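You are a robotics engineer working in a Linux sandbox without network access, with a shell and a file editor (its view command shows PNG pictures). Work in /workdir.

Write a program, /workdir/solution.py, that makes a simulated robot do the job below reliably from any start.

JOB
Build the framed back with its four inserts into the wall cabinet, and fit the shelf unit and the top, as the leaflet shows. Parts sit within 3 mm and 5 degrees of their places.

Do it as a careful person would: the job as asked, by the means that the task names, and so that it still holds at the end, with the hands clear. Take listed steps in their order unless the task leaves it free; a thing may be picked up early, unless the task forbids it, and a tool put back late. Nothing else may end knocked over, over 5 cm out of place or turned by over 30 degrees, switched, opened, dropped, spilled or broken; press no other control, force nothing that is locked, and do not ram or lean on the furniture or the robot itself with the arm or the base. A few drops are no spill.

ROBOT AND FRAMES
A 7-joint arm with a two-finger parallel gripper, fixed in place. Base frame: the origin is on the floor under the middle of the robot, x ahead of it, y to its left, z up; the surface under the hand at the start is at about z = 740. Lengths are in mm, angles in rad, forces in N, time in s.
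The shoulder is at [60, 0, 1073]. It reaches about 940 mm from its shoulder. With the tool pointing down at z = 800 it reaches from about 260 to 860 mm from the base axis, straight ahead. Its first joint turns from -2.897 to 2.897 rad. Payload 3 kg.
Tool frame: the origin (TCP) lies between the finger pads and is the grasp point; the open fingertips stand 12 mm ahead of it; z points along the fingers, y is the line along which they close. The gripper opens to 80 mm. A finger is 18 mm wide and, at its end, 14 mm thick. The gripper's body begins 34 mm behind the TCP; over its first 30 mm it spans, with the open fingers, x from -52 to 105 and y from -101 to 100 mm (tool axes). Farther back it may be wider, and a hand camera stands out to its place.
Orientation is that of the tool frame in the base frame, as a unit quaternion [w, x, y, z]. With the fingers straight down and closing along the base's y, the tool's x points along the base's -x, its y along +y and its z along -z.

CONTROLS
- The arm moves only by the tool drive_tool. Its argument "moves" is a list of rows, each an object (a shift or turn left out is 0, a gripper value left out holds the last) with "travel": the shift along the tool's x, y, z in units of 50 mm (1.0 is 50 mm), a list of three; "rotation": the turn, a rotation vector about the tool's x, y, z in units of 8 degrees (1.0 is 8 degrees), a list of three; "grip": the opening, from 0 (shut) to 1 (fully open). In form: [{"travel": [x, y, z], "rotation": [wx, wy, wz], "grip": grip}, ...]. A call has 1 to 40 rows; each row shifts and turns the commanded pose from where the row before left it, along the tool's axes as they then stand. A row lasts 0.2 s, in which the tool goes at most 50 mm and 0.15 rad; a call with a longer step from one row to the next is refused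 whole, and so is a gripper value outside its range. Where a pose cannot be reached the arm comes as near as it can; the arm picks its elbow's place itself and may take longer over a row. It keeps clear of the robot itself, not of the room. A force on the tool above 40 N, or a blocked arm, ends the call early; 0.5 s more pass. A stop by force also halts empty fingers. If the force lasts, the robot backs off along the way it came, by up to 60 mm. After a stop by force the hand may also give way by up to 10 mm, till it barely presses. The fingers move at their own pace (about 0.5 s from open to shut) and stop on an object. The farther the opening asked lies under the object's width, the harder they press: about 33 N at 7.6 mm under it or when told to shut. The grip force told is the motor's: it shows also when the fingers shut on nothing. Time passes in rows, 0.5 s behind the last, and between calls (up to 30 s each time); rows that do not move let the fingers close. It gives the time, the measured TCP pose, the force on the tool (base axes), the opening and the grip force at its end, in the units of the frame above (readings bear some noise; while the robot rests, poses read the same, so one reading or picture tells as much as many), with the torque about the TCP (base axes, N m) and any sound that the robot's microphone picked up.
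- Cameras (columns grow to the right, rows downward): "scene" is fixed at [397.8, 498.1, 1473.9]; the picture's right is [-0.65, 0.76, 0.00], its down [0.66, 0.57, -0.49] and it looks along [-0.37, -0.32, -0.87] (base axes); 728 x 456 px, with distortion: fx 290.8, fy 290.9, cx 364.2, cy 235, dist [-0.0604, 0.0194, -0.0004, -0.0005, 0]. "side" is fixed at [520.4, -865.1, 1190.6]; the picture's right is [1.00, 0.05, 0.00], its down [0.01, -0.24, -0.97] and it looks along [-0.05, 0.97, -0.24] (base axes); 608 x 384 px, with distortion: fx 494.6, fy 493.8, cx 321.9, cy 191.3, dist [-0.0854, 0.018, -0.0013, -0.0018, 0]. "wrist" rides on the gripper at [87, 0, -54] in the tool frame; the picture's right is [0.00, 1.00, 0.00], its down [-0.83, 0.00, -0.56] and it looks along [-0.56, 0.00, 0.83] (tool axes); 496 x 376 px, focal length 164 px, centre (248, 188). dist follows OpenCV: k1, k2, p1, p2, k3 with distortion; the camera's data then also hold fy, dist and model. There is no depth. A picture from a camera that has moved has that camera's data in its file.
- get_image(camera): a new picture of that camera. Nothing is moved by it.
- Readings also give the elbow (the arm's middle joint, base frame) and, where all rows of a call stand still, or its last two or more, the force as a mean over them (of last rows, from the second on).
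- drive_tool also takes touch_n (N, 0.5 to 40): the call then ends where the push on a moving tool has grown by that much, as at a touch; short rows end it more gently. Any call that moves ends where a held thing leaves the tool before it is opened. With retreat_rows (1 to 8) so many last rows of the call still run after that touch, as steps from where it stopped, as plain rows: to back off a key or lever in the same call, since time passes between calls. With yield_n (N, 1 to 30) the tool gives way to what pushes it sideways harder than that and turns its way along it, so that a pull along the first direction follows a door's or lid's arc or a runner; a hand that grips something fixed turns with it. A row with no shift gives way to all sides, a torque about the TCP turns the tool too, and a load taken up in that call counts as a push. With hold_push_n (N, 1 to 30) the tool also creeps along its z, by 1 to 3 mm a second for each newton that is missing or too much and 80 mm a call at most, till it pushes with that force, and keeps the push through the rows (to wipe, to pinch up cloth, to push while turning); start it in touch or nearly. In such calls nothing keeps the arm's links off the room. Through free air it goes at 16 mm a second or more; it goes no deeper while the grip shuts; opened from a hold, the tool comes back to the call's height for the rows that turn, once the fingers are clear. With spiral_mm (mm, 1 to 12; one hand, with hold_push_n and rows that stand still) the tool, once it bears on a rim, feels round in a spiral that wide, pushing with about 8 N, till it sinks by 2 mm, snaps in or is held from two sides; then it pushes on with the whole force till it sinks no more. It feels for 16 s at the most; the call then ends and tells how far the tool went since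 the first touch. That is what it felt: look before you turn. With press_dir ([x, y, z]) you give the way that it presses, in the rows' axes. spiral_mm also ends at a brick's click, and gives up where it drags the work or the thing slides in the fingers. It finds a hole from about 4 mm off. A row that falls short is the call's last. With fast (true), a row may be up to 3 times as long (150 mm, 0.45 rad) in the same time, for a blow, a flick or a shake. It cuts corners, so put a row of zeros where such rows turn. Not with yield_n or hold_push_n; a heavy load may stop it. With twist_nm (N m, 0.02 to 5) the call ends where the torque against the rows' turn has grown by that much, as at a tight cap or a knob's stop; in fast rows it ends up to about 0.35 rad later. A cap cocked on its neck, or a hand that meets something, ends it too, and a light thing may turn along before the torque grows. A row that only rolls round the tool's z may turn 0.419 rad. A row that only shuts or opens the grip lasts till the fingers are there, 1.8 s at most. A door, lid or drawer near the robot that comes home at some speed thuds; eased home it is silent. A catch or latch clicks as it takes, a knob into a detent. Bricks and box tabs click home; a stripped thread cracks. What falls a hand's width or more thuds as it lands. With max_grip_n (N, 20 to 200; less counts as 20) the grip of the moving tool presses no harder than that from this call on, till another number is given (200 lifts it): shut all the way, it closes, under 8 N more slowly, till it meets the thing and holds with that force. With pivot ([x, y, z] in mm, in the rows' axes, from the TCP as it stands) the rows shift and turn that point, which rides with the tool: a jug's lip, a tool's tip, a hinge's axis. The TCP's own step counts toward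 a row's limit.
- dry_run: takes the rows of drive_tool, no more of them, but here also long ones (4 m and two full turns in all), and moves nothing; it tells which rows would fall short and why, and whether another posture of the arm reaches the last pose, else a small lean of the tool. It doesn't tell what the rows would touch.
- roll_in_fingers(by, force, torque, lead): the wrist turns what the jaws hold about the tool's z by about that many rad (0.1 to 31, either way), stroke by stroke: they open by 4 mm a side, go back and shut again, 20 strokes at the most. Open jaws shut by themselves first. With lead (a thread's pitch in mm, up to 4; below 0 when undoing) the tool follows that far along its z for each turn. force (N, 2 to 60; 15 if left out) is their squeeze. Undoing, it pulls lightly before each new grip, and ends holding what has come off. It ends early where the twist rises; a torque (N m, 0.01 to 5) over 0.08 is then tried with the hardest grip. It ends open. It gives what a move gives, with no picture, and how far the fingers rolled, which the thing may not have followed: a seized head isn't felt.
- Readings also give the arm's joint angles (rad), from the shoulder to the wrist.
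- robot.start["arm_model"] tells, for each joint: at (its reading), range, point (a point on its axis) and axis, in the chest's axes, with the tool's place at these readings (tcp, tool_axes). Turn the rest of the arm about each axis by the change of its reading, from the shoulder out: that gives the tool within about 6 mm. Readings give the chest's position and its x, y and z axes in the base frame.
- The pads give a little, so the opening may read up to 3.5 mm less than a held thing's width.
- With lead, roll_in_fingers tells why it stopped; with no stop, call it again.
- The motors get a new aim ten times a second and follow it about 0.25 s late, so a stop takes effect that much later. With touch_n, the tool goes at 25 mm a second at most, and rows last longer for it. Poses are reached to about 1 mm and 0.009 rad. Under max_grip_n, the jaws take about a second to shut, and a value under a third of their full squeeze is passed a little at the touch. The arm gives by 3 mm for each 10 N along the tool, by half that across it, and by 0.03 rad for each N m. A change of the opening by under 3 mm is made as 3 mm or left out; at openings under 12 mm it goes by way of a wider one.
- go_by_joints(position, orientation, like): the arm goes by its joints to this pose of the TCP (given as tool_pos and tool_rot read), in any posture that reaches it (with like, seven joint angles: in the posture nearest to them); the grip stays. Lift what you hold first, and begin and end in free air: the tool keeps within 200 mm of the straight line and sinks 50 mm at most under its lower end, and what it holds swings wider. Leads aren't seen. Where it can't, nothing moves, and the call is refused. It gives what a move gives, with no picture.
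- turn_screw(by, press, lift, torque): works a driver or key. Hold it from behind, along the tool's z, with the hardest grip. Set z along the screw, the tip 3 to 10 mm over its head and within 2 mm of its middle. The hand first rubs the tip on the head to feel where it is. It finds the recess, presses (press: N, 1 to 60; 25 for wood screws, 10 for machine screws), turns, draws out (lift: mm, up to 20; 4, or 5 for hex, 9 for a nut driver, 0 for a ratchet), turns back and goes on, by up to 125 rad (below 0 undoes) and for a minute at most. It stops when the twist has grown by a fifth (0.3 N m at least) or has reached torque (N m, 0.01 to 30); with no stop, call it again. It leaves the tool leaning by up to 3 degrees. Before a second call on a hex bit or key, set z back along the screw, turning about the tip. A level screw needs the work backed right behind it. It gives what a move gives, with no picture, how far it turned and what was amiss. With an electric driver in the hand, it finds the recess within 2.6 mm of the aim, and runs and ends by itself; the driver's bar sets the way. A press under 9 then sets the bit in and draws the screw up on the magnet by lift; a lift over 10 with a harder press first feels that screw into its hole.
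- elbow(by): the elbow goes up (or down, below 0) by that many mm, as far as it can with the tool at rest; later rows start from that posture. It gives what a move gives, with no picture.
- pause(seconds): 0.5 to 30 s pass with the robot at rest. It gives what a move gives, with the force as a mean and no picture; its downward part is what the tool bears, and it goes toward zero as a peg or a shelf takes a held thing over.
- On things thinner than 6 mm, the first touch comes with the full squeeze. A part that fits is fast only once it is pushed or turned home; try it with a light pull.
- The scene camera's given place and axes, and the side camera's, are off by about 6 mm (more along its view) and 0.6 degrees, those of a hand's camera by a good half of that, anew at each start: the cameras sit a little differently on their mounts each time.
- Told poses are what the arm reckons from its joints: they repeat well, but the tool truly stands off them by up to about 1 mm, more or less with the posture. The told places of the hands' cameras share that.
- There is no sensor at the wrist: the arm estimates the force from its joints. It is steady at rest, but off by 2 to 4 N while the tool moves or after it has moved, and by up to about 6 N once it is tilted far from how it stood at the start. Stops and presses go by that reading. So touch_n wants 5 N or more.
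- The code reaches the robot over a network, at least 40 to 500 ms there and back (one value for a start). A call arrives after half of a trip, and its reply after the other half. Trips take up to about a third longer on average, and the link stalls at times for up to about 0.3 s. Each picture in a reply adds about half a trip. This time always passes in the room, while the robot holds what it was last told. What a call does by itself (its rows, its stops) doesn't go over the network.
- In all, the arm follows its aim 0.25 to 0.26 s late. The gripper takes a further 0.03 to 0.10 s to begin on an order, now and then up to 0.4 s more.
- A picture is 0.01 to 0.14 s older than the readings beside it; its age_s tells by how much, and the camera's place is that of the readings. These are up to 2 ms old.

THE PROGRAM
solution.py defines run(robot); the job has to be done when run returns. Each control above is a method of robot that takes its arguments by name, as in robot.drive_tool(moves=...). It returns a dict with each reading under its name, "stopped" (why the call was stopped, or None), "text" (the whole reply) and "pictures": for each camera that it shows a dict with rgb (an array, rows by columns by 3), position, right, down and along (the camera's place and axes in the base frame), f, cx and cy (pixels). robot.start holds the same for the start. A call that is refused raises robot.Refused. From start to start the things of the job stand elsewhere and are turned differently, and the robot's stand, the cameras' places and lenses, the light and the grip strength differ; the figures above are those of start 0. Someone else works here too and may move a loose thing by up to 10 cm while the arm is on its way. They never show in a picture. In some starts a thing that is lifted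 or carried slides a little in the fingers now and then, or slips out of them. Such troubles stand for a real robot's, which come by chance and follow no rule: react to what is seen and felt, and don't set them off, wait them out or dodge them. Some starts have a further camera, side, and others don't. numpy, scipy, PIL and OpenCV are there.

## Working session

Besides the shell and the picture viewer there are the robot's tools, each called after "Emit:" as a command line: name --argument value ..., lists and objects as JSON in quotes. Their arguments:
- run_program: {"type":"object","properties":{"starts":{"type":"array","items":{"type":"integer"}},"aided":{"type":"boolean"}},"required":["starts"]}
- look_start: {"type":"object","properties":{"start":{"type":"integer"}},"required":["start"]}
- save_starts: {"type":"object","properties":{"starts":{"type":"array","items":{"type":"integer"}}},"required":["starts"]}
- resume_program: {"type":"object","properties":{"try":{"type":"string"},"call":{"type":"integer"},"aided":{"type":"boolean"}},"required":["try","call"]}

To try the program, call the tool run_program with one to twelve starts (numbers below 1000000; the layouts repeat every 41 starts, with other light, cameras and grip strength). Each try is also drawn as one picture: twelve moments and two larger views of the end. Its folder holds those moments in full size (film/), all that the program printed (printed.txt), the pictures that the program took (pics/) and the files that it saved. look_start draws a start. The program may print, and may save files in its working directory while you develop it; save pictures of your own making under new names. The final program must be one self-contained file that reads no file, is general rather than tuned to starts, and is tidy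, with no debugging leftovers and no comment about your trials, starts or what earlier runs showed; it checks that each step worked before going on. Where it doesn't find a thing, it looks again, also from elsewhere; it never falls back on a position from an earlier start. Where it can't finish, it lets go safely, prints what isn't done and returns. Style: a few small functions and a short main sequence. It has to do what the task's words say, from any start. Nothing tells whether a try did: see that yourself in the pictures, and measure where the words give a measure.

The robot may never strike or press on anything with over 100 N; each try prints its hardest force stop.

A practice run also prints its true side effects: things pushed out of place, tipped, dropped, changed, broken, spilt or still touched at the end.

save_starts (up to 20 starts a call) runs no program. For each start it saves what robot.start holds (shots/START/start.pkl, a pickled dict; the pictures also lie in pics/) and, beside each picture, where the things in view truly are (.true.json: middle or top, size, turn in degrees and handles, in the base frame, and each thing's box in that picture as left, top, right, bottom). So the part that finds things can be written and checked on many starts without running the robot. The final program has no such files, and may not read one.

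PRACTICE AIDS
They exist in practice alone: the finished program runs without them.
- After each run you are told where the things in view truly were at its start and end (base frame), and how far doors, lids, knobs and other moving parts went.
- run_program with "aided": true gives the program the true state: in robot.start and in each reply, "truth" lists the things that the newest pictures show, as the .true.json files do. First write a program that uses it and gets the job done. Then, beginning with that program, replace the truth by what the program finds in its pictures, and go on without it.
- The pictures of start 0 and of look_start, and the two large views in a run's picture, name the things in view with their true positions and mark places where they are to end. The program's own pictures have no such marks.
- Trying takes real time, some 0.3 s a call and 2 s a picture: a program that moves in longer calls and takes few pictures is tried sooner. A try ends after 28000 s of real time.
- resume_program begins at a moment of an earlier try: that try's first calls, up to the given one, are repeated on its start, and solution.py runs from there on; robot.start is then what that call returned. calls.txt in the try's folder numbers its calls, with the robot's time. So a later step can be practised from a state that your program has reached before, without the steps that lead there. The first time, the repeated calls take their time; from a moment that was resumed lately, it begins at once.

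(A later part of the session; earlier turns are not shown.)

```bash
cd /workdir; cat src/a_geometry.py src/b_vision.py
```

```text
"""Assemble the wall cabinet: framed back with four inserts, shelf unit and top.

Every part is found and measured in the wrist camera's pictures by fitting the edges of a box model.
Lengths are in mm, angles in degrees (joints in rad).
"""
import collections
import contextlib
import functools
import itertools

import cv2
import numpy as np
from numpy.linalg import inv, norm
from scipy.optimize import least_squares
from scipy.spatial import Delaunay, cKDTree
from scipy.spatial.transform import Rotation

BENCH = 740.0


class Trouble(Exception):
    """A step did not work."""


class Unreachable(Trouble):
    """The robot refuses a posture."""


class Dropped(Trouble):
    """The load has left the fingers."""


# ---------------------------------------------------------------- geometry

def pose(x=0, y=0, z=0, rx=0, ry=0, rz=0):
    """Transform from a shift and a rotation vector."""
    T = np.eye(4)
    T[:3, :3] = cv2.Rodrigues(np.radians([float(rx), ry, rz]))[0]
    T[:3, 3] = x, y, z
    return T


def offset(A, B):
    """Shift and rotation vector that lead from A to B, in A's axes."""
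    T = inv(A) @ B
    return np.r_[T[:3, 3], Rotation.from_matrix(T[:3, :3]).as_rotvec(degrees=True)]


def raised(place, height):
    return pose(z=height) @ place


def apply(T, points):
    return np.asarray(points) @ T[:3, :3].T + T[:3, 3]


def distance(points, boxes):
    """Distance of each point from the nearest box, negative inside."""
    out = np.maximum(boxes[:, :, 0] - points[..., None, :], points[..., None, :] - boxes[:, :, 1])
    return (norm(np.maximum(out, 0), axis=-1) + np.minimum(out.max(-1), 0)).min(-1)


def carve(box, hole):
    """The boxes that remain of a box when a hole is cut out."""
    if (np.minimum(box[:, 1], hole[:, 1]) <= np.maximum(box[:, 0], hole[:, 0])).any():
        return [box]
    pieces, rest = [], box.copy()
    for axis, end in itertools.product((2, 1, 0), (0, 1)):
        if rest[axis, 0] < hole[axis, end] < rest[axis, 1]:
            pieces.append(rest.copy())
            pieces[-1][axis, 1 - end] = rest[axis, end] = hole[axis, end]
    return pieces


class Shape:
    """Boxes (x0, x1, y0, y1, z0, z1) less holes, with sample points on the outer edges; round pins have none."""

    def __init__(self, add, cut=(), pins=(), step=2.0):
        self.hull = self.boxes = np.sort(np.reshape(add, (-1, 3, 2)).astype(float))
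        for hole in np.sort(np.reshape(cut, (-1, 3, 2))):
            self.boxes = np.array([piece for box in self.boxes for piece in carve(box, hole)])
        self.low, self.high = self.hull[:, :, 0].min(0), self.hull[:, :, 1].max(0)
        self.middle, self.radius = (self.low + self.high) / 2, norm(self.high - self.low) / 2
        found = []
        for axis in range(3):
            ticks = [np.unique(self.boxes[:, k]) for k in range(3)]
            ticks[axis] = np.concatenate([np.linspace(a, b, 2 * int(np.ceil((b - a) / step)) + 1)[1::2]
                                          for a, b in zip(ticks[axis], ticks[axis][1:])])
            order = np.roll(range(3), 2 - axis)
            lines = np.stack(np.meshgrid(*ticks, indexing="ij"), -1).transpose(*order, 3).reshape(-1, len(ticks[axis]), 3)
            quadrants = np.insert([[1, 1], [1, -1], [-1, 1], [-1, -1]], axis, 0, axis=1)
            for line in lines:
                solid = distance(line[:, None] + 0.01 * quadrants, self.boxes) < 0
                on = solid.sum(1) == 1
                found.append(np.c_[line, -(solid @ quadrants), [[axis, len(found)]] * len(line)][on])
        found = np.concatenate(found)
        self.points, self.outward = found[:, :3], found[:, 3:6]
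        self.axis, self.edge = found[:, 6:].astype(int).T
        self.boxes = np.r_[self.boxes, np.sort(np.reshape(pins, (-1, 3, 2)))]


def mirrored(*boxes):
    return [b for x0, x1, *rest in boxes for b in ((x0, x1, *rest), (-x1, -x0, *rest))]


CARCASS = Shape([(-160, 160, -60, 60, 0, 14)] + mirrored((140, 154, -52.6, 54, 14, 205)),
                [(-146.6, 146.6, -52.6, -39.4, 7, 205), (-5.8, 5.8, -34.7, 47, 10, 14), (128.2, 140, -34.7, 47, 10, 14)],
                mirrored((144, 150, -21, -15, 205, 213), (144, 150, 29, 35, 205, 213)))
BOTTOM_RAIL = Shape([(-146, 146, -6, 6, 0, 30)], [(-140.6, 140.6, -2.6, 2.6, 24, 30)])
TOP_RAIL = Shape([(-146, 146, -6, 6, 0, 30)], [(-140.6, 140.6, -2.6, 2.6, 0, 6)])
MID_RAIL = Shape([(-117.5, 117.5, -6, 6, 0, 28), (-123.5, 123.5, -2, 2, 6, 22)],
                 [(-117.5, 117.5, -2.6, 2.6, 0, 6), (-117.5, 117.5, -2.6, 2.6, 22, 28)])
STILE = Shape([(-14, 14, -6, 6, 11, 155), (-6, 8, -2, 2, 0, 166)], [(-14, -7, -2.6, 2.6, 11, 155)])
MUNTIN = Shape([(-13, 13, -6, 6, 11, 69), (-7, 7, -2, 2, 0, 80)], mirrored((7, 13, -2.6, 2.6, 11, 69)))
INSERT = Shape([(-57.5, 57.5, -2, 2, 0, 69)])
SHELF = Shape([(-72, -62, -40, 40, 0, 96), (62, 72, -40, 40, 0, 72), (-62, 62, -40, 40, 66, 72), (-62, 62, -40, 40, 33, 39)])
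TOP = Shape([(-160, 160, -60, 60, 0, 12), (-110, 110, -52, -40, 12, 38)])
POST_RACK = Shape([(-22, 22, -97, 97, 0, 16)])
INSERT_RACK = Shape([(-66.7, 66.7, -86.2, 86.2, 0, 15)])
SCRAP = Shape([(-57.5, 57.5, -34.5, 34.5, 0, 4)])
LEAFLET = Shape([(-211, 211, 0, 3, 0, 300)], step=15)
NAMES = {CARCASS: "carcass", BOTTOM_RAIL: "bottom rail", TOP_RAIL: "top rail", MID_RAIL: "middle rail", STILE: "stile",
         MUNTIN: "muntin", INSERT: "insert", SHELF: "shelf unit", TOP: "top", POST_RACK: "post rack",
         INSERT_RACK: "insert rack", SCRAP: "split insert", LEAFLET: "leaflet"}
RAILS = BOTTOM_RAIL, MID_RAIL, TOP_RAIL
FLAT = STILE, MUNTIN, INSERT
SYMMETRIC = *RAILS, MUNTIN, INSERT, INSERT_RACK, SCRAP


@functools.cache
def hand(opening):
    """The gripper with its camera, in the tool frame."""
    h = opening / 2
    fingers = [(-w, w, side * h, side * (h + t), z0, z1) for side in (1, -1)
               for w, t, z0, z1 in ((9, 15, -6, 12), (10.5, 21, -20, -6), (10.5, 27, -34, -20))]
    return Shape(fingers + [(-22, 22, -102, 102, -50, -34), (-32, 32, -102, 102, -100, -50), (-53, -25, -25, 25, -98, -45),
                            (70, 112, -16, 16, -82, -42), (30, 80, -6, 6, -105, -60)], step=6)


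class Thing:
    """A shape with a place in the room or, if it has a carrier (a rack, the carcass, the arm), on that."""

    def __init__(self, shape, place=None, carrier=None):
        self.shape, self.place, self.carrier = shape, place, carrier

    @property
    def pose(self):
        return self.carrier.pose @ self.place if self.carrier else self.place

    @pose.setter
    def pose(self, value):
        self.place = inv(self.carrier.pose) @ value if self.carrier else value

    @property
    def middle(self):
        return apply(self.pose, self.shape.middle)

    @property
    def name(self):
        return NAMES.get(self.shape)


def without(part, scene):
    return [thing for thing in scene if thing is not part]


def riders(carrier, scene):
    return [thing for thing in scene if thing.carrier is carrier]


# ---------------------------------------------------------------- vision

MOUNT = pose(86.6, 0, -54) @ pose(ry=-34.21) @ pose(rz=90)
FREE_ROWS = 298                     # the gripper's body hides the rows below
RESTING = (3, 3, 0.7, 0.15, 0.15, 1.5)


class View:
    """A wrist picture, with the tool's pose and the camera's mount on it."""

    def __init__(self, picture, position, opening, mount):
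        self.image = picture["rgb"].astype("f4")
        self.f, self.centre = picture["f"], np.array([picture["cx"], picture["cy"]]) - 0.5
        axes = Rotation.from_matrix(np.transpose([picture[k] for k in ("right", "down", "along")])).as_matrix()
        self.tool = pose(*position)
        self.tool[:3, :3] = axes @ MOUNT[:3, :3].T
        self.mount = mount
        self.free = np.zeros(self.image.shape[:2], "u1")
        self.free[5:FREE_ROWS, 5:-5] = 1
        for finger in hand(round(opening)).hull[:6] + (-1.5, 1.5):
            corners = self.pixels(apply(inv(mount), list(itertools.product(*finger))))
            cv2.fillConvexPoly(self.free, cv2.convexHull(corners.astype("i4")), 0)

    @property
    def camera(self):
        return self.tool @ self.mount

    def pixels(self, points):
        return (self.centre + self.f * points[..., :2] / np.maximum(points[..., 2:], 1)).astype("f4")

    def frames(self, points):
        """Whether points, given in the camera's frame, fall within the picture and clear of the fingers."""
        u = self.pixels(points).clip(0, np.array(self.free.shape[::-1]) - 1).astype(int)
        return (points[..., 2] > 15) & (self.free[u[..., 1], u[..., 0]] > 0)

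    def brightness(self, grid):
        """Log brightness at a grid of points, and a weight that tells how well each is seen."""
        points = apply(inv(self.camera), grid)
        level = cv2.remap(np.log(self.image[..., :2].mean(2) + 25), self.pixels(points), None, cv2.INTER_LINEAR)
        return level, self.frames(points) * 300 / (norm(points, axis=2) + 100)

    def unhidden(self, points, things):
        """Whether no thing stands between the camera and each point."""
        free = np.ones(len(points), bool)
        for thing in things:
            back = inv(thing.pose)
            eye = apply(back, self.camera[:3, 3])
            times = (thing.shape.boxes - eye[:, None]) / (apply(back, points[free]) - eye + 1e-9)[:, None, :, None]
            enter, leave = times.min(3).max(2), times.max(3).min(2)
            free[free] = ~((enter < leave) & (enter < 1) & (leave > 0)).any(1)
        return free


class Edges:
    """The samples of a thing's edges that a view shows, and how they move in it as the thing moves in a frame."""

    def __init__(self, view, thing, scene, frame):
        shape, to_camera = thing.shape, inv(view.camera) @ thing.pose
        points = apply(to_camera, shape.points)
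        stride = 1 + int(np.median(norm(points, axis=1)) / 170)
        i = np.flatnonzero(view.frames(points))[::stride]
        screens = [thing] + without(thing, scene)
        i = i[view.unhidden(apply(thing.pose, shape.points[i] + 0.03 * shape.outward[i]), screens)]
        self.view, self.edge, self.pixels, points = view, shape.edge[i], view.pixels(points[i]), points[i]
        along = view.pixels(points + to_camera[:3, :3].T[shape.axis[i]]) - self.pixels
        length = norm(along, axis=1) + 1e-9
        self.normal = along[:, ::-1] * (1, -1) / length[:, None]
        self.worth = np.minimum(length * stride / 1.5, 1)
        a, b = cKDTree(self.pixels).query_pairs(3, output_type="ndarray").T
        crowded = abs(((self.pixels[a] - self.pixels[b]) * self.normal[a]).sum(1)) > 0.25
        self.worth[np.r_[a[crowded], b[crowded]]] *= 0.15
        depth, to_frame = points[:, 2:], inv(frame) @ view.camera
        slope = view.f / depth * np.c_[self.normal, -(self.normal * points[:, :2] / depth).sum(1)]
        outward = shape.outward[i] @ thing.pose[:3, :3].T
        self.darker = np.sign((slope @ view.camera[:2, :3].T * outward[:, :2]).sum(1)) * (abs(outward[:, 2]) > 0.5)
        slope = slope @ to_frame[:3, :3].T
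        self.jacobian = np.c_[slope, np.radians(np.cross(apply(to_frame, points), slope))]

    def steps(self, reach):
        """Size and contrast of the picture's steps along each normal, every half pixel up to reach + 0.5.

        A level face is brighter than what lies beside it, so a step the other way counts for less.
        """
        across, profile = np.arange(-reach - 1, reach + 1.1, 0.5)[:, None] * self.normal[:, None], 0
        for side in (-1.2, 0, 1.2):
            at = ((self.pixels + side * self.normal[:, ::-1] * (1, -1))[:, None] + across).astype("f4")
            profile = profile + cv2.remap(self.view.image, at[..., 0], at[..., 1], cv2.INTER_CUBIC) / 3
        change = profile[:, 2:] - profile[:, :-2]
        size = norm(change, axis=2)
        wrong_way = change.sum(2) * self.darker[:, None] > 0
        return size, size / (norm(profile[:, 1:-1], axis=2) + 50) * np.where(wrong_way, 0.35, 1)

    def errors(self, tolerance=0.4, reach=2):
        """How far along each normal the nearest clear step lies, its weight, and how far it confirms the sample."""
        size, contrast = self.steps(reach)
        at = np.arange(-reach, reach + 0.1, 0.5)
        contrast = contrast[:, 1:-1] * (size[:, 1:-1] >= size[:, :-2]) * (size[:, 1:-1] > size[:, 2:])
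        row, k = np.arange(len(size)), (contrast * np.exp(-2 * (at / reach) ** 2)).argmax(1)
        before, peak, after = size[row, k], size[row, k + 1], size[row, k + 2]
        error = at[k] + (0.25 * (before - after) / np.minimum(before - 2 * peak + after, -1e-6)).clip(-0.5, 0.5)
        distinct = (contrast[row, k] / 0.08 - 0.25).clip(0, 1)
        variance = 0.25 ** 2 + 0.1 ** 2 * np.bincount(self.edge, self.worth * distinct)[self.edge]
        weight = self.worth * distinct ** 2 / variance / (1 + (error / tolerance) ** 2) ** 2
        return error, weight, self.worth * distinct / (1 + (error / 0.7) ** 4)


def vote(sets, sigma):
    """The shift, of about sigma at most, that lays the most edge samples on steps in the pictures."""
    jacobian, worth = np.concatenate([e.jacobian for e in sets]), np.concatenate([e.worth for e in sets])
    reach = int(min(24, 2.5 * norm(jacobian * sigma, axis=1).max())) + 1
    table = np.concatenate([e.steps(reach)[1] for e in sets])
    table = worth[:, None] * table / (table + 0.15)
    table[:, (0, -1)] = 0
    rows, dice = np.arange(len(table))[::1 + len(table) // 500], np.random.default_rng(0)
    best = np.zeros((1, 6))
    for spread, count in ((1, 3000), (0.3, 30), (0.1, 30), (0.04, 20)):
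        tries = np.r_[best, np.repeat(best, count, 0) + spread * dice.normal(size=(len(best) * count, 6))]
        cells = (2 * (tries * sigma) @ jacobian[rows].T + 2 * reach + 1.5).astype(int).clip(0, table.shape[1] - 1)
        merit = table[rows, cells].sum(1) * (1 - 0.004 * np.square(tries).sum(1))
        best = tries[np.argsort(-merit)[:30]]
    return best[0] * sigma


def fit(thing, views, scene, sigma=RESTING, frame=None, carried=()):
    """Move a thing's model onto its edges in the views; sigma tells how far off it may be along the frame's axes.

    The edges of things that it carries may help. Returns the share of the visible edges that the pictures confirm.
    """
    start, shift, score, prior = thing.pose, np.zeros(6), 0, np.diag(1 / np.square(sigma))
    frame = pose(*thing.middle) if frame is None else frame
    for turn in range(5):
        sets = [e for view in views for t in (thing, *carried) if len((e := Edges(view, t, scene, frame)).edge)]
        if not sets:
            return 0
        if turn == 0:
            shift = vote(sets, np.array(sigma))
        else:
            jacobian = np.concatenate([e.jacobian for e in sets])
            error, weight, confirmed = np.hstack([e.errors(1.6 / turn) for e in sets])
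            shift += np.linalg.solve(prior + jacobian.T * weight @ jacobian, jacobian.T @ (weight * error) - prior @ shift)
            score = confirmed.sum() / (3 + sum(e.worth.sum() for e in sets))
        thing.pose = frame @ pose(*shift) @ inv(frame) @ start
    return score


def slipped(load, views, scene, slide, pivot):
    """Place in the hand of a flat part that may have slid down or pivoted, by at most so much.

    It is seen edge-on, so only its cross edges tell; the upper ones decide, as no background can mimic them.
    """
    shape, view, pads = load.shape, views[-1], pose(*inv(load.place)[:3, 3])
    i = (shape.axis == 1) & (abs(shape.points[:, 1]) < 5.2) & (shape.points[:, 0] * load.place[0, 0] > -20)
    i[i] = view.unhidden(apply(load.pose, shape.points[i] + 0.03 * shape.outward[i]), [load])
    slips = np.array(list(itertools.product(np.arange(-slide, 0.8, 0.25), np.arange(-pivot, pivot + 0.1, 0.2))))
    places = load.place @ pads @ np.array([pose(z=z, ry=turn) for z, turn in slips]) @ inv(pads)
    points = shape.points[i] @ places[:, :3, :3].transpose(0, 2, 1) + places[:, None, :3, 3]
    u, evidence = view.pixels(apply(inv(view.mount), points)), 1
    for image in (cv2.blur(np.log(v.image + 20), (3, 1)) for v in views):
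        fine = cv2.filter2D(image, -1, np.array([-1, -1, -1, 5, 6, 0, -6, -5, 1, 1, 1])[:, None] / 12)
        step = norm(cv2.remap(fine, u, None, cv2.INTER_CUBIC), axis=2)
        evidence = np.minimum(evidence, step / (step + 0.15))
    clear = view.unhidden(apply(view.tool, points).reshape(-1, 3) - (0, 0, 4), scene).reshape(points.shape[:2])
    evidence = np.where(clear & (u[..., 1] < FREE_ROWS + 8), evidence, 0.25)
    upper = shape.points[i, 2] > shape.middle[2]
    top, bottom = evidence[:, upper].mean(1), evidence[:, ~upper].mean(1)
    merit = top + bottom / 2 - abs(slips) @ (0.003, 0.008)
    best, still = merit.argmax(), (abs(slips) <= (0.5, 0.3)).all(1)
    gain = top[best] - top[still].max()
    print("   slip", slips[best], "%.2f %.2f %+.2f" % (top[best], bottom[best], gain))
    return places[best] if gain > 0.12 else load.place


def brightness_slopes(views, corner, size, cell, height):
    """Which way it grows brighter on a level plane: as the views agree, and by the darkest that any of them shows."""
    def slope(level, scale):
        level = cv2.GaussianBlur(level, (0, 0), 0.7)
        both = np.array([cv2.Sobel(level, -1, 1, 0), cv2.Sobel(level, -1, 0, 1)])
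        return both / (norm(both, axis=0) + scale)

    x, y = np.meshgrid(np.arange(size) * cell, np.arange(size) * cell)
    grid = np.dstack([x + corner[0], y + corner[1], np.full(x.shape, height)])
    total, count, darkest = 0, 0.3, np.float32(6)
    for view in views:
        level, weight = view.brightness(grid)
        total, count = total + weight * slope(level, 0.3), count + weight
        darkest = np.where(weight > 0, np.minimum(darkest, level), darkest)
    return (total / count + slope(darkest, 1) * (count > 0.9)) / 2


def outline(shape, rest):
    """Points on the rims of the faces that look up as the shape lies, and their directions into these faces."""
    faces = shape.outward[:, :, None] * rest[:3, :3].T
    upper = faces[np.arange(len(faces)), faces[:, :, 2].argmax(1)]
    sideways = faces.sum(1) - upper
    beside = shape.points + 0.1 * sideways @ rest[:3, :3]
    above = shape.points[:, None] + np.outer(np.arange(2, 80, 4), rest[2, :3])
    keep = np.flatnonzero((upper[:, 2] > 0.4) & (distance(beside, shape.hull) > 0.05)
                          & (distance(above, shape.hull).min(1) > 0))
    edges = [keep[shape.edge[keep] == edge] for edge in np.unique(shape.edge[keep])]
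    keep = np.concatenate([e[np.linspace(0, len(e) - 1, int(1.5 * len(e) ** 0.5) + 1).astype(int)] for e in edges])
    return apply(rest, shape.points[keep]), -sideways[keep, :2] / norm(sideways[keep, :2], axis=1, keepdims=True)


def candidates(shape, rest, views, centre, radius, count=4):
    """Likely poses of a shape that lies as in rest, but shifted and turned: where its outline fits the views."""
    rest = pose(*-apply(rest, shape.middle)[:2]) @ rest
    points, inward = outline(shape, rest)
    cell = 5.0 if shape.radius > 220 else 3.0
    margin, size = int(shape.radius / cell) + 2, int(2 * radius / cell) + 1
    corner = np.asarray(centre[:2]) - radius
    heights, level = np.unique(points[:, 2].round(), return_inverse=True)
    slopes = [brightness_slopes(views, corner - margin * cell, size + 2 * margin, cell, h) for h in heights]
    best, best_yaw = np.zeros((2, size, size), "i2")
    for yaw in range(0, 360, 2):
        turn = pose(rz=yaw)[:2, :2].T
        spots = (points[:, :2] @ turn / cell).round().astype(int) + margin
        maps, total = {}, np.zeros_like(best)
        for (x, y), k, way in zip(spots, level, inward @ turn):
            key = (k, *way.round(2))
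            if key not in maps:
                maps[key] = (100 * np.tensordot(way, slopes[k], 1)).astype("i2")
            total += maps[key][y:y + size, x:x + size]
        best_yaw[total > best] = yaw
        best = np.maximum(best, total)
    for _ in range(count):
        _, peak, _, (x, y) = cv2.minMaxLoc(best)
        place = pose(*corner + cell * np.array([x, y]), rz=best_yaw[y, x])
        footprint = cv2.convexHull(((apply(place, points)[:, :2] - corner) / cell).round().astype("i4"))
        cv2.polylines(cv2.fillConvexPoly(best, footprint, 0), [footprint], True, 0, 3)
        yield peak / 100 / len(points), place @ rest
```

```bash
cd /workdir; cat src/c_arm.py src/d_survey.py
```

```text
# ---------------------------------------------------------------- arm

DOWN = pose(ry=180)                 # fingers down, camera looking along +x
SHOULDER = np.array([60.0, 0.0, 1073.0])
LINKS = [pose(rx=twist) @ pose(x=a, z=d) for a, d, twist in
         ((0, 0, 0), (0, 0, -90), (0, 316, 90), (82.5, 0, 90), (-82.5, 384, -90), (0, 0, 90), (88, 0, 90))]
FLANGE = pose(z=207, rz=135)
JOINT_SIGN = np.array([1, 1, 1, -1, 1, -1, 1])
JOINT_ZERO = np.array([0, 0, 0, 0, 0, np.pi, np.pi / 4])
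JOINT_LOW = np.array([-2.85, -1.71, -2.85, 0.6, -2.85, -0.56, -3.63])
JOINT_HIGH = np.array([2.85, 1.71, 2.85, 3.02, 2.85, 3.11, 2.06])
ARM_BALLS = {3: [(0, 0, 0, 75), (-82, 95, 0, 62)],
             4: [(0, 0, -260, 62), (0, 0, -220, 62), (0, 50, -180, 52), (0, 75, -140, 42), (0, 85, -100, 42),
                 (0, 85, -55, 45), (0, 70, 0, 62), (0, 0, 0, 55)],
             5: [(45, 0, 0, 55), (88, 35, 0, 48), (88, -15, 0, 48)],
             6: [(0, 0, 70, 46), (0, 0, 95, 46), (35, 35, 82, 35), (52, 52, 85, 28)]}


def link_poses(joints):
    """The frames of the seven links and, last, of the tool."""
    frames, T = [], pose(*SHOULDER)
    for link, angle in zip(LINKS, joints * JOINT_SIGN + JOINT_ZERO):
        c, s = np.cos(angle), np.sin(angle)
        T = T @ link @ np.array([[c, -s, 0, 0], [s, c, 0, 0], [0, 0, 1, 0], [0, 0, 0, 1]])
        frames.append(T)
    return np.array(frames + [T @ FLANGE])


def solve(tool, joints):
    """The joint angles nearest to the given ones that put the tool there, or None."""
    for _ in range(25):
        frames = link_poses(joints)
        at = frames[-1]
        error = np.r_[(tool - at)[:3, 3] / 300, cv2.Rodrigues(tool[:3, :3] @ at[:3, :3].T)[0].ravel()]
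        if abs(error).max() < 2e-4:
            return joints
        axes = frames[:7, :3, 2] * JOINT_SIGN[:, None]
        J = np.c_[np.cross(axes, at[:3, 3] - frames[:7, :3, 3]) / 300, axes].T
        step = J.T @ np.linalg.solve(J @ J.T + 1e-4 * np.eye(6), error)
        joints = np.clip(joints + step * min(1, 0.5 / abs(step).max()), JOINT_LOW, JOINT_HIGH)
    return None


def bearing(point):
    return np.degrees(np.arctan2(point[1] - SHOULDER[1], point[0] - SHOULDER[0]))


def postures(tool, swivels=(0, 0.6, -0.6, 1.2, -1.2)):
    """Joint angles for a tool pose: with the elbow up, then with it more and more to the side."""
    wrist = apply(tool, (0, 0, -207))
    span, shoulder = norm(wrist - SHOULDER), apply(inv(tool), SHOULDER)
    for swivel in swivels if np.hypot(shoulder[2] + 207, norm(shoulder[:2]) - 88) < 717 else ():
        lean = (span - 480) / 350
        seed = np.array([np.radians(bearing(wrist)) - swivel * (0.8 - 0.4 * lean), lean + 0.2 * abs(swivel), swivel,
                         2.4 - 1.4 * lean, 0, 1, 0])
        seed[6] = (np.radians(offset(link_poses(seed)[-1], tool)[5]) + 3.93) % (2 * np.pi) - 3.93
        joints = solve(tool, np.clip(seed, JOINT_LOW, JOINT_HIGH))
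        if joints is not None:
            yield joints


def between(start, end, step, turn):
    """Poses along the straight way from start to end, at most step and turn apart."""
    way = offset(start, end)
    count = int(max(norm(way[:3]) / step, norm(way[3:]) / turn)) + 1
    return [start @ pose(*way * k / count) for k in range(1, count + 1)]


def gap(a, b, limit=40):
    """Distance between two things, as far as it is under the limit."""
    least = limit
    for one, other in ((a, b), (b, a)):
        points = apply(inv(other.pose) @ one.pose, one.shape.points)
        near = ((points > other.shape.low - least) & (points < other.shape.high + least)).all(1)
        least = distance(points[near], other.shape.boxes).min(initial=least)
    return least


def hand_room(tool, opening, scene, load=None):
    """How near the hand and its load come to the bench or a thing."""
    moving = [Thing(hand(round(opening)), tool)] + ([Thing(load.shape, tool @ load.place)] if load else [])
    least = min(40, *(apply(m.pose, m.shape.points)[:, 2].min() - BENCH for m in moving))
    for mover, thing in itertools.product(moving, scene):
        if least > -5 and norm(mover.middle - thing.middle) < mover.shape.radius + thing.shape.radius + least:
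            least = gap(mover, thing, least)
    return least


def arm_room(joints, scene):
    """How near the arm's links come to the bench or a thing."""
    frames = link_poses(joints)
    centres = np.concatenate([apply(frames[k], np.array(balls)[:, :3]) for k, balls in ARM_BALLS.items()])
    radii = np.concatenate(list(ARM_BALLS.values()))[:, 3]
    distances = [centres[:, 2] - BENCH] + [distance(apply(inv(t.pose), centres), t.shape.hull) for t in scene]
    return (distances - radii).min()


class Arm:
    """The robot's controls in terms of poses: pose is where the tool is, aim where it was told to be."""

    def __init__(self, robot):
        self.robot, self.mount, self.lag = robot, MOUNT.copy(), np.zeros(3)
        self.load = self.home = None
        self.read(robot.start)
        self.aim = self.pose

    def read(self, reply):
        self.joints, self.opening = np.array(reply["joint angles"]), reply["gripper_width"]
        self.pose = pose(*reply["tool_pos"])
        self.pose[:3, :3] = Rotation.from_quat(reply["tool_rot"], scalar_first=True).as_matrix()
        if self.load and self.opening < 1.5:
            self.aim = self.pose
            raise Dropped(f"the {self.load.name} slipped out of the fingers")
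        return reply["stopped"]

    def look(self):
        self.read(self.robot.pause(seconds=0.5))
        picture = self.robot.get_image(camera="wrist")["pictures"]["wrist"]
        view = View(picture, self.pose[:3, 3], self.opening, self.mount)
        self.pose = view.tool
        return view

    def grip(self, opening):
        self.read(self.robot.drive_tool(moves=[{"grip": opening / 80}]))

    def slide(self, *targets, step=40, **options):
        """Go straight from target to target; returns why the arm stopped early, if it did."""
        way = [self.aim]
        for target in targets:
            way += between(way[-1], target, step, 6)
        rows = [{"travel": list(d[:3] / 50), "rotation": list(d[3:] / 8)} for d in map(offset, way, way[1:])]
        for first in range(0, len(rows), 40):
            stopped = self.read(self.robot.drive_tool(moves=rows[first:first + 40], **options))
            if stopped:
                line = np.concatenate([np.linspace(a, b, 40) for a, b in zip(way, way[1:])])
                nearest = line[norm((line - self.pose)[:, :3, 3], axis=1).argmin()]
                self.aim = way[0] @ pose(*offset(way[0], nearest)) if "row's line" in stopped else self.pose
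                return stopped
        self.aim = way[-1]
        return None

    def swing(self, joints):
        """Go to a posture by the joints, in shorter swings if the robot refuses a long one."""
        tool = link_poses(joints)[-1]
        turn = Rotation.from_matrix(tool[:3, :3]).as_quat(scalar_first=True)
        try:
            stopped = self.read(self.robot.go_by_joints(position=list(tool[:3, 3]), orientation=list(turn), like=list(joints)))
        except self.robot.Refused as refusal:
            if abs(joints - self.joints).max() < 0.8:
                raise Unreachable(f"the arm cannot go there: {refusal}") from None
            self.swing((self.joints + joints) / 2)
            return self.swing(joints)
        self.aim = self.pose if stopped else tool
        if stopped:
            raise Trouble(f"the arm was stopped: {stopped}")


# ---------------------------------------------------------------- survey

def viewpoint(azimuth, radius, height, heading=0, pitch=0, roll=0):
    """Tool pose in polar coordinates about the shoulder; with heading 0 the camera looks outward."""
    return (pose(*SHOULDER[:2], BENCH + height, rz=np.clip(azimuth, -95, 95)) @ pose(x=radius, rz=heading)
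            @ pose(ry=pitch) @ pose(rx=roll) @ DOWN)


def look_from(arm, tools):
    views = []
    for tool in tools:
        for joints in itertools.islice(postures(tool), 1):
            with contextlib.suppress(Unreachable):
                arm.swing(joints)
                views.append(arm.look())
    return views


def calibrate(arm, carcass, views):
    """Find how the camera sits on the hand, such that all views agree on where the carcass stands."""
    for sigma in ((5, 5, 4, 0.4, 0.4, 0.6), (1.5, 1.5, 1.5, 0.2, 0.2, 0.2), (0.5, 0.5, 0.5, 0.1, 0.1, 0.1)):
        seen = []
        for view in views:
            twin = Thing(CARCASS, carcass.pose)
            if fit(twin, [view], [], sigma) > 0.45:
                edges = Edges(view, twin, [], twin.pose)
                seen.append((view.tool, inv(view.camera) @ twin.pose, edges.jacobian, *edges.errors()[:2]))
        if len(seen) < 4:
            raise Trouble("the carcass is not seen well enough")

        def disagreement(x):
            mount, place = MOUNT @ pose(*x[:6]), carcass.pose @ pose(*x[6:])
            misses = [np.sqrt(weight) * (jacobian @ offset(tool @ mount @ relative, place) - error)
                      for tool, relative, jacobian, error, weight in seen]
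            return np.r_[*misses, x[:6] / (4, 4, 4, 0.4, 0.4, 0.4), (place[2, 3] - BENCH) / 2]

        x = least_squares(disagreement, np.zeros(12), loss="soft_l1", f_scale=0.4).x
        arm.mount[:], carcass.pose = MOUNT @ pose(*x[:6]), carcass.pose @ pose(*x[6:])


def grooved(thing, views, scene):
    """Whether a rail's upper face is darker along its middle than along its rims."""
    x, y = np.meshgrid(np.arange(-100, 101, 4), (-4.3, 0, 4.3))
    grid = apply(thing.pose, np.dstack([x, y, np.full(x.shape, thing.shape.high[2])]))
    total = 0
    for view in views:
        level, weight = view.brightness(grid)
        total += (weight.min(0) * view.unhidden(grid[1], scene)) ** 4 @ (level[0] / 2 + level[2] / 2 - level[1] - 0.045)
    return total > 0


def locate(thing, rest, views, scene, centre, radius, sigma=RESTING):
    """Search the views for a thing that lies as in rest and add it to the scene; returns whether it was found."""
    others, best = without(thing, scene), (1.3 if thing.shape is SCRAP else 0.8, None)
    for likeness, place in candidates(thing.shape, rest, views, centre, radius, 7):
        middle = pose(*apply(place, thing.shape.middle))
        for turn in (0,) if thing.shape in SYMMETRIC else (0, 180):
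            twin = Thing(thing.shape, middle @ pose(rz=turn) @ inv(middle) @ place)
            if likeness + 0.9 > best[0] and all(gap(twin, other, 0) > -2 for other in others):
                merit = likeness + fit(twin, views, others, sigma)
                if thing.shape in RAILS and grooved(twin, views, others) == (thing.shape is TOP_RAIL):
                    merit -= 0.5
                print("   ", thing.name, turn, round(likeness, 2), round(merit, 2))
                best = max(best, (merit, twin.pose), key=lambda b: b[0])
    if best[1] is not None:
        thing.place, thing.carrier = best[1], None
        scene[:] = others + [thing]
    return best[1] is not None


def filled(rack, contents):
    """A rack with its contents, as one shape."""
    return Shape([*rack.hull, *(apply(place, box.T).T.round(2) for shape, place in contents for box in shape.hull)])


CONTENTS = {POST_RACK: [(MUNTIN, pose(0, -81, 5)), (MUNTIN, pose(0, -27, 5)),
                        (STILE, pose(0, 27, 5, rz=180)), (STILE, pose(0, 81, 5))],
            INSERT_RACK: [(INSERT, pose(0, y, 3)) for y in (-75, -25, 25, 75)]}


def find_things(views, scene):
    """Add the things that the views show and the scene lacks; returns the names of needed ones that are still missing."""
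    centre = apply(pose(*scene[0].middle, rz=bearing(scene[0].middle)), (150, 0, 0))
    missing = []
    for shape in (LEAFLET, TOP, SHELF, INSERT_RACK, POST_RACK, *RAILS, SCRAP):
        if any(t.shape is shape for t in scene):
            continue
        contents = CONTENTS.get(shape, ())
        thing = Thing(filled(shape, contents) if contents else shape)
        rest, sigma = (pose(z=BENCH + 3, rx=-30), (6, 6, 3, 1, 0.2, 2)) if shape is LEAFLET else (pose(z=BENCH), RESTING)
        if locate(thing, rest, views, scene, centre, 560, sigma):
            thing.shape = shape
            scene += [Thing(part, place, thing) for part, place in contents]
        elif shape is not SCRAP:
            missing.append(NAMES[shape])
    return missing


def find_carcass(arm, scene):
    """Find the carcass and calibrate the camera on it; returns the views taken."""
    azimuth, carcass, views = bearing(arm.pose[:3, 3]), Thing(CARCASS), []
    arm.slide(raised(arm.aim, max(0, BENCH + 390 - arm.pose[2, 3])))
    for turns in ((-36, 0, 36), (-70, -18, 18, 70)):
        views += look_from(arm, [viewpoint(azimuth + a, 420, 390, -a / 2) for a in turns])
        if locate(carcass, pose(z=BENCH), views, scene, viewpoint(azimuth, 480, 0)[:2, 3], 550):
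            break
    else:
        raise Trouble("the carcass is not found")
    azimuth, radius = bearing(carcass.middle), norm((carcass.middle - SHOULDER)[:2])
    views += look_from(arm, [viewpoint(azimuth, radius, 320, heading) for heading in (-90, 0, 90, 180)])
    views += look_from(arm, [viewpoint(azimuth + a, min(radius + 200, 640), 400, 180, 20, 0.7 * a) for a in (22, -22)])
    calibrate(arm, carcass, views)
    return views


def survey(arm, scene):
    """Fill the scene with all things on the bench; the carcass leads the list."""
    views = find_carcass(arm, scene)
    for turns in ((), (-30, 30), (15, -15)):
        azimuths = bearing(scene[0].middle) + np.array(turns)
        views += look_from(arm, [viewpoint(a, 600, 390, heading) for a in azimuths for heading in (-80, 0, 80)])
        missing = find_things(views, scene)
        if not missing:
            return
    raise Trouble("not found: " + ", ".join(missing))
```

```bash
cd /workdir; cat src/e_planning.py src/f_handling.py
```

```text
# ---------------------------------------------------------------- planning

# Where the fingers may take a part: the thickness between them, the grip's frame, shifts along it and up from it.
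GRIPS = {BOTTOM_RAIL: (12, pose(z=22), (0, 25, 50, 75, 100, 120, 136), (0, 3)),
         MID_RAIL: (12, pose(z=18), (0, 25, 50, 75, 95, 110), (0, 7)),
         TOP_RAIL: (12, pose(z=18), (0, 25, 50, 75, 100, 120, 136), (0, 7)),
         STILE: (12, pose(x=-5, z=143), (0, 7), (0, 6, 13)),
         MUNTIN: (12, pose(z=54), (0,), (0, 6)),
         INSERT: (4, pose(z=46), (0, 15, 30, 45), (0, 12)),
         SHELF: (10, pose(x=-67, z=88, rz=90), (0, 18, 32), (0, 4)),
         TOP: (12, pose(y=-46, z=28), (0, 25, 50, 75, 100), (0, 4))}
Hold = collections.namedtuple("Hold", "cost grasp lean opening joints seat")


def ajar(shape):
    """The opening at which the fingers just clear a part."""
    return max(GRIPS[shape][0] + 5, 13)


@functools.cache
def grasps(shape):
    """Tool poses in a part's frame with their costs, the best first."""
    _, frame, shifts, rises = GRIPS[shape]
    found = []
    for x, z, turn, tilt in itertools.product({*shifts, *np.negative(shifts)}, rises, (0, 180), (0, -12, 12, -24, 24, -36, -48)):
        grasp = frame @ pose(x, 0, z, rz=turn) @ DOWN @ pose(ry=tilt)
        if gap(Thing(hand(ajar(shape)), grasp), Thing(shape, np.eye(4))) > 2:
            found.append(((x / (25 if shape is TOP else 35)) ** 2 + z / 4 + abs(tilt) / 12, grasp))
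    return sorted(found, key=lambda f: f[0])


def reach(tool, height, opening, scene, limit=np.inf):
    """Cost and posture for coming straight down to a pose from a height; no posture where the cost is over the limit."""
    def tightness(room):
        return max(0, 12 - room) / 3 + max(0, 3 - room) * 3 if room > 0 else np.inf

    base = tightness(hand_room(tool, opening, scene))
    best = (limit - base, None)
    for extra, joints in enumerate(postures(tool) if best[0] > 0 else ()):
        way = [joints]
        while len(way) < 3 and way[-1] is not None:
            way.append(solve(raised(tool, height * len(way) / 2), way[-1]))
        if way[-1] is not None:
            margin = np.minimum(way - JOINT_LOW, JOINT_HIGH - way).min()
            cost = extra + tightness(arm_room(joints, scene) - 3) + max(0, 0.2 - margin) * 20
            best = min(best, (cost, way[-1]), key=lambda b: b[0])
        if best[0] <= extra + 1:
            break
    return (np.inf, None) if best[1] is None else (base + best[0], best[1])


def descent(tool, height, arm, scene):
    """A posture from which the arm can come straight down to a pose."""
    for things in (scene, []):
        if (joints := reach(tool, height, arm.opening, things)[1]) is not None:
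            return joints
    raise Trouble("the place is out of reach")


def take(part, grasp, scene, limit):
    """The best way to close on a part with a grasp, or None; on the bench, the hand may be offset or lean sideways."""
    loose, best = part.pose[2, 3] < BENCH + 2, None
    for y, roll in ((0, 0), (1.5, 0), (-1.5, 0), (0, 9), (0, -9), (0, 18), (0, -18))[:7 if loose else 1]:
        lean, opening, extra = pose(y=y, rx=roll), ajar(part.shape) + abs(roll) / 2.2, abs(y) + abs(roll) / 1.5
        if extra < limit:
            cost, joints = reach(part.pose @ grasp @ lean, 90, opening, scene, limit - extra)
            if joints is not None:
                best, limit = Hold(cost + extra, grasp, lean, opening, joints, None), cost + extra
    return best


def choose_hold(part, seats, scene, limit):
    """The hold that best suits both where a part is and one of its seats, or None."""
    best, opening = None, ajar(part.shape)
    seats = [seat @ pose(rz=turn) for seat in seats for turn in (0, 180)[:1 + (part.shape in SYMMETRIC)]]
    for (cost, grasp), seat in itertools.product(grasps(part.shape), seats):
        cost += 8 * ((seat @ grasp)[0, 0] * seat[0, 3] > 20)        # a side wall stands between camera and part
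        goal = scene[0].pose @ seat @ grasp
        if cost < limit and hand_room(goal, opening, scene) > 0 and (hold := take(part, grasp, scene, limit - cost)):
            cost += hold.cost + reach(goal, 225 - seat[2, 3], opening, scene, limit - cost - hold.cost)[0]
            if cost < limit:
                best, limit = hold._replace(cost=cost, seat=seat), cost
    return best


def spots(part, scene):
    """Free places on the bench for a part, the nearest first."""
    bench = Delaunay(np.concatenate([apply(t.pose, t.shape.points[::20])[:, :2] for t in scene + [part]]))
    room = min(8, *(gap(part, thing) - 1 for thing in scene))
    steps = (0, 35, -35, 70, -70, 110, -110, 160, -160, 220, -220)
    for x, y, turn in sorted(itertools.product(steps, steps, (0, 25, -25, 90)), key=lambda m: norm(np.multiply(m, (1, 1, 2))))[1:]:
        spot = Thing(part.shape, part.pose @ pose(x, y, rz=turn))
        if bench.find_simplex(spot.middle[:2]) >= 0 and all(gap(spot, thing, 9) > room for thing in scene):
            yield spot


def passable(part, hold, spot, height, scene):
    """Whether a held part can go straight to a spot at a height over the bench, and be let go there."""
    start, goal, joints = part.pose @ hold.grasp @ hold.lean, spot.pose @ hold.grasp, hold.joints
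    room = min(5, *(gap(part, thing) - 1 for thing in scene))
    for tool in between(raised(start, height), raised(goal, height), 15, 6) + [goal, raised(goal, 80)]:
        joints, load = solve(tool, joints), Thing(part.shape, tool @ inv(hold.grasp))
        if (joints is None or arm_room(joints, scene) < 5 or hand_room(tool, hold.opening, scene) < 1
                or any(gap(load, thing, 6) < room for thing in scene)):
            return False
    return True


def choose_shift(part, seats, scene, later):
    """A hold, a spot and a height for shifting a part such that it can be taken to its seat in a later scene; or None."""
    holds = [hold._replace(cost=hold.cost + cost / 4) for cost, grasp in grasps(part.shape)
             if (hold := take(part, grasp, scene, 20))]
    holds.sort(key=lambda hold: hold.cost)
    for spot in spots(part, scene) if holds else ():
        if choose_hold(spot, seats, later, 12):
            for height, hold in itertools.product((0.5, 50, 130), holds[:12]):
                balanced = part.shape is not TOP or abs(hold.grasp[0, 3]) < 60
                if (height < 1 or balanced) and passable(part, hold, spot, height, scene):
                    return hold, spot.pose, height
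    return None


def choose_part(shape, seats, scene):
    """The loose part of a shape to go next and its hold, if it has a good one: the farthest of those that do."""
    parts = [t for t in scene if t.shape is shape and t.carrier is not scene[0]]
    parts.sort(key=lambda t: -norm(t.middle - SHOULDER))
    for limit, part in itertools.product((15, 28) if shape in FLAT else (15,), parts):
        if hold := choose_hold(part, seats, without(part, scene), limit):
            return part, hold
    return parts[0], None


def overhead(joints):
    """The posture with the tool turned the same way, but high up and well within reach."""
    tool = link_poses(joints)[-1]
    radius = np.clip(norm((tool[:3, 3] - SHOULDER)[:2]), 380, 540)
    tool[:3, 3] = viewpoint(bearing(tool[:3, 3]), radius, 460)[:3, 3]
    return solve(tool, joints)


def travel(arm, goal, scene):
    """Go by the joints to a posture, over the top of things where the direct way is not free."""
    def room(*way):
        steps = [q for a, b in zip(way, way[1:]) for q in np.linspace(a, b, int(abs(b - a).max() / 0.06) + 2)]
        return min(min(arm_room(q, scene), hand_room(link_poses(q)[-1], arm.opening, scene, arm.load)) for q in steps)

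    up, down = overhead(arm.joints), overhead(goal)
    enough, best = min(room(arm.joints, arm.joints), room(goal, goal)) - 3, (-np.inf, None)
    for route in ([goal], [down, goal], [up, goal], [up, down, goal]):
        if best[0] < enough and all(q is not None for q in route):
            best = max(best, (room(arm.joints, *route), route), key=lambda b: b[0])
    if best[0] < enough: print("   TRAVEL", round(enough), round(best[0]), len(best[1]))
    for joints in best[1]:
        arm.swing(joints)


# ---------------------------------------------------------------- picking up

def steer(arm, target, **options):
    """Bring the load, or else the tool, to a pose, making good what the moves before missed by."""
    held = arm.load.place if arm.load else np.eye(4)
    stopped = arm.slide(pose(*arm.lag) @ target @ inv(held), step=6, **options)
    if not stopped:
        arm.lag = (arm.lag + 0.6 * (target - arm.pose @ held)[:3, 3]).clip(-1, 1) * (1, 1, 0)
    return stopped


def sight(part, views, scene, sigma):
    """Fit a part that waits. One in a rack is seen edge-on, so the rack and its neighbours tell where it is."""
    if part.carrier:
        fit(part.carrier, views, scene, np.multiply(sigma, 0.6), carried=riders(part.carrier, scene))
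        return fit(Thing(part.shape, part.pose), views, without(part, scene), (0.2, 0.5, 0.2, 0.5, 0.1, 0.3))
    return fit(part, views, scene, sigma)


def find_again(arm, thing, scene):
    """Look for a thing around the place where it was, and then from farther off."""
    azimuth, radius, views = bearing(thing.middle), min(norm((thing.middle - SHOULDER)[:2]), 660), []
    before = thing.pose
    for turn, height, search in ((0, 320, 180), (20, 400, 350)):
        for side in (-1, 0, 1):
            for joints in itertools.islice(postures(viewpoint(azimuth - side * turn, radius, height, 70 * side)), 1):
                with contextlib.suppress(Unreachable):
                    travel(arm, joints, scene)
                    views.append(arm.look())
        if sight(thing, views, scene, RESTING) > 0.7 or locate(thing, pose(z=BENCH), views, scene, thing.middle, search):
            print("! found again", thing.name, offset(before, thing.pose))
            return
    raise Trouble(f"the {thing.name} is not found")


def strayed(view, scene):
    """The things that stand free on the bench and are not where this view should show them."""
    shown = [t for t in scene if t.shape in (CARCASS, TOP, SHELF, *RAILS) and not t.carrier
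             and Edges(view, t, scene, np.eye(4)).worth.sum() > 60]
    scores = [fit(Thing(t.shape, t.pose), [view], without(t, scene), (1.5, 1.5, 0.7, 0.15, 0.15, 0.5)) for t in shown]
    print("   watch", [(t.name, round(float(s), 2)) for t, s in zip(shown, scores)])
    return [t for t, score in zip(shown, scores) if score < 0.3]


def seize(arm, part, hold, scene):
    """Close the fingers on a part and return True, or else find anew what was not in its place."""
    travel(arm, hold.joints, scene)
    arm.grip(hold.opening)
    arm.lag[:], views = 0, [arm.look()]
    before = part.pose
    score, lost = sight(part, views, scene, RESTING), strayed(views[0], scene)
    print("   far fit %.2f" % score, offset(before, part.pose))
    if score > 0.5 and not lost and not arm.slide(raised(part.pose @ hold.grasp @ hold.lean, 40), step=10, touch_n=15):
        views.append(arm.look())
        before = part.pose
        sight(part, views, scene, (1, 1, 0.7, 0.15, 0.15, 0.5))
        score = fit(Thing(part.shape, part.pose), views[1:], without(part, scene), (0.3, 0.5, 0.3, 0.3, 0.1, 0.3))
        print("   near fit %.2f" % score, offset(before, part.pose))
        if score > 0.5 and not steer(arm, part.pose @ hold.grasp @ hold.lean, touch_n=8):
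            arm.grip(0)
            missed = offset(part.pose @ hold.grasp @ hold.lean, arm.pose)
            print("   gripped", arm.opening, missed)
            if abs(arm.opening - GRIPS[part.shape][0]) < 2.5:
                arm.load, arm.home = part, Thing(part.shape, part.place, part.carrier)
                part.place, part.carrier = inv(hold.grasp @ pose(missed[0], 0, missed[2], ry=missed[4])), arm
                scene.remove(part)
                return True
            arm.grip(hold.opening)
    arm.slide(link_poses(hold.joints)[-1])
    for thing in lost or [part]:
        find_again(arm, thing, scene)
    return False


def release(arm, scene, carrier=None, place=None):
    """Open the fingers and draw them off upward; the part rests where it is, or at a place on a carrier."""
    part, arm.load = arm.load, None
    arm.grip(ajar(part.shape))
    part.place, part.carrier = place if carrier else part.pose, carrier
    scene.append(part)
    arm.slide(raised(arm.pose, 30), step=10)
    arm.slide(raised(arm.aim, 50))


def shift(arm, part, plan, scene):
    """Drag or carry a part to another spot on the bench."""
    hold, spot, height = plan
    print("   shift", part.name, round(hold.cost, 1), offset(DOWN, hold.grasp), offset(np.eye(4), hold.lean), offset(part.pose, spot), height)
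    if seize(arm, part, hold, scene):
        spot = raised(spot, arm.home.pose[2, 3] - spot[2, 3]) @ inv(part.place)
        arm.slide(raised(arm.aim, height), step=10)
        arm.slide(raised(spot, height), raised(spot, 0), step=6, touch_n=12)
        release(arm, scene)


def fetch(arm, shape, seats, scene):
    """Pick up a part of a shape, after shifting it if it lies badly; returns the seat that the hold suits."""
    for _ in range(6):
        part, hold = choose_part(shape, seats, scene)
        others = without(part, scene)
        if not hold and not part.carrier and (plan := choose_shift(part, seats, others, others)):
            shift(arm, part, plan, scene)
            continue
        hold = hold or choose_hold(part, seats, others, 28)
        if not hold:
            break
        print("   hold", part.name, round(hold.cost, 1), offset(DOWN, hold.grasp), offset(np.eye(4), hold.lean))
        if seize(arm, part, hold, scene):
            if arm.slide(raised(arm.aim, 30), step=10, touch_n=20):
                print("! stuck")
            arm.slide(raised(arm.aim, 60))
            return hold.seat
    raise Trouble(f"the {NAMES[shape]} cannot be picked up")


def put_back(arm, scene):
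    """Come down with the load to where it was taken from, and let go."""
    home = arm.home
    arm.slide(raised(arm.aim, max(0, BENCH + 250 - arm.load.pose[2, 3])), step=15)
    travel(arm, descent(home.pose @ inv(arm.load.place), 90, arm, scene), scene)
    arm.lag[:] = 0
    for height in (20, 15, -1):
        steer(arm, raised(home.pose, height), touch_n=8)
    release(arm, scene, home.carrier, home.place)
```

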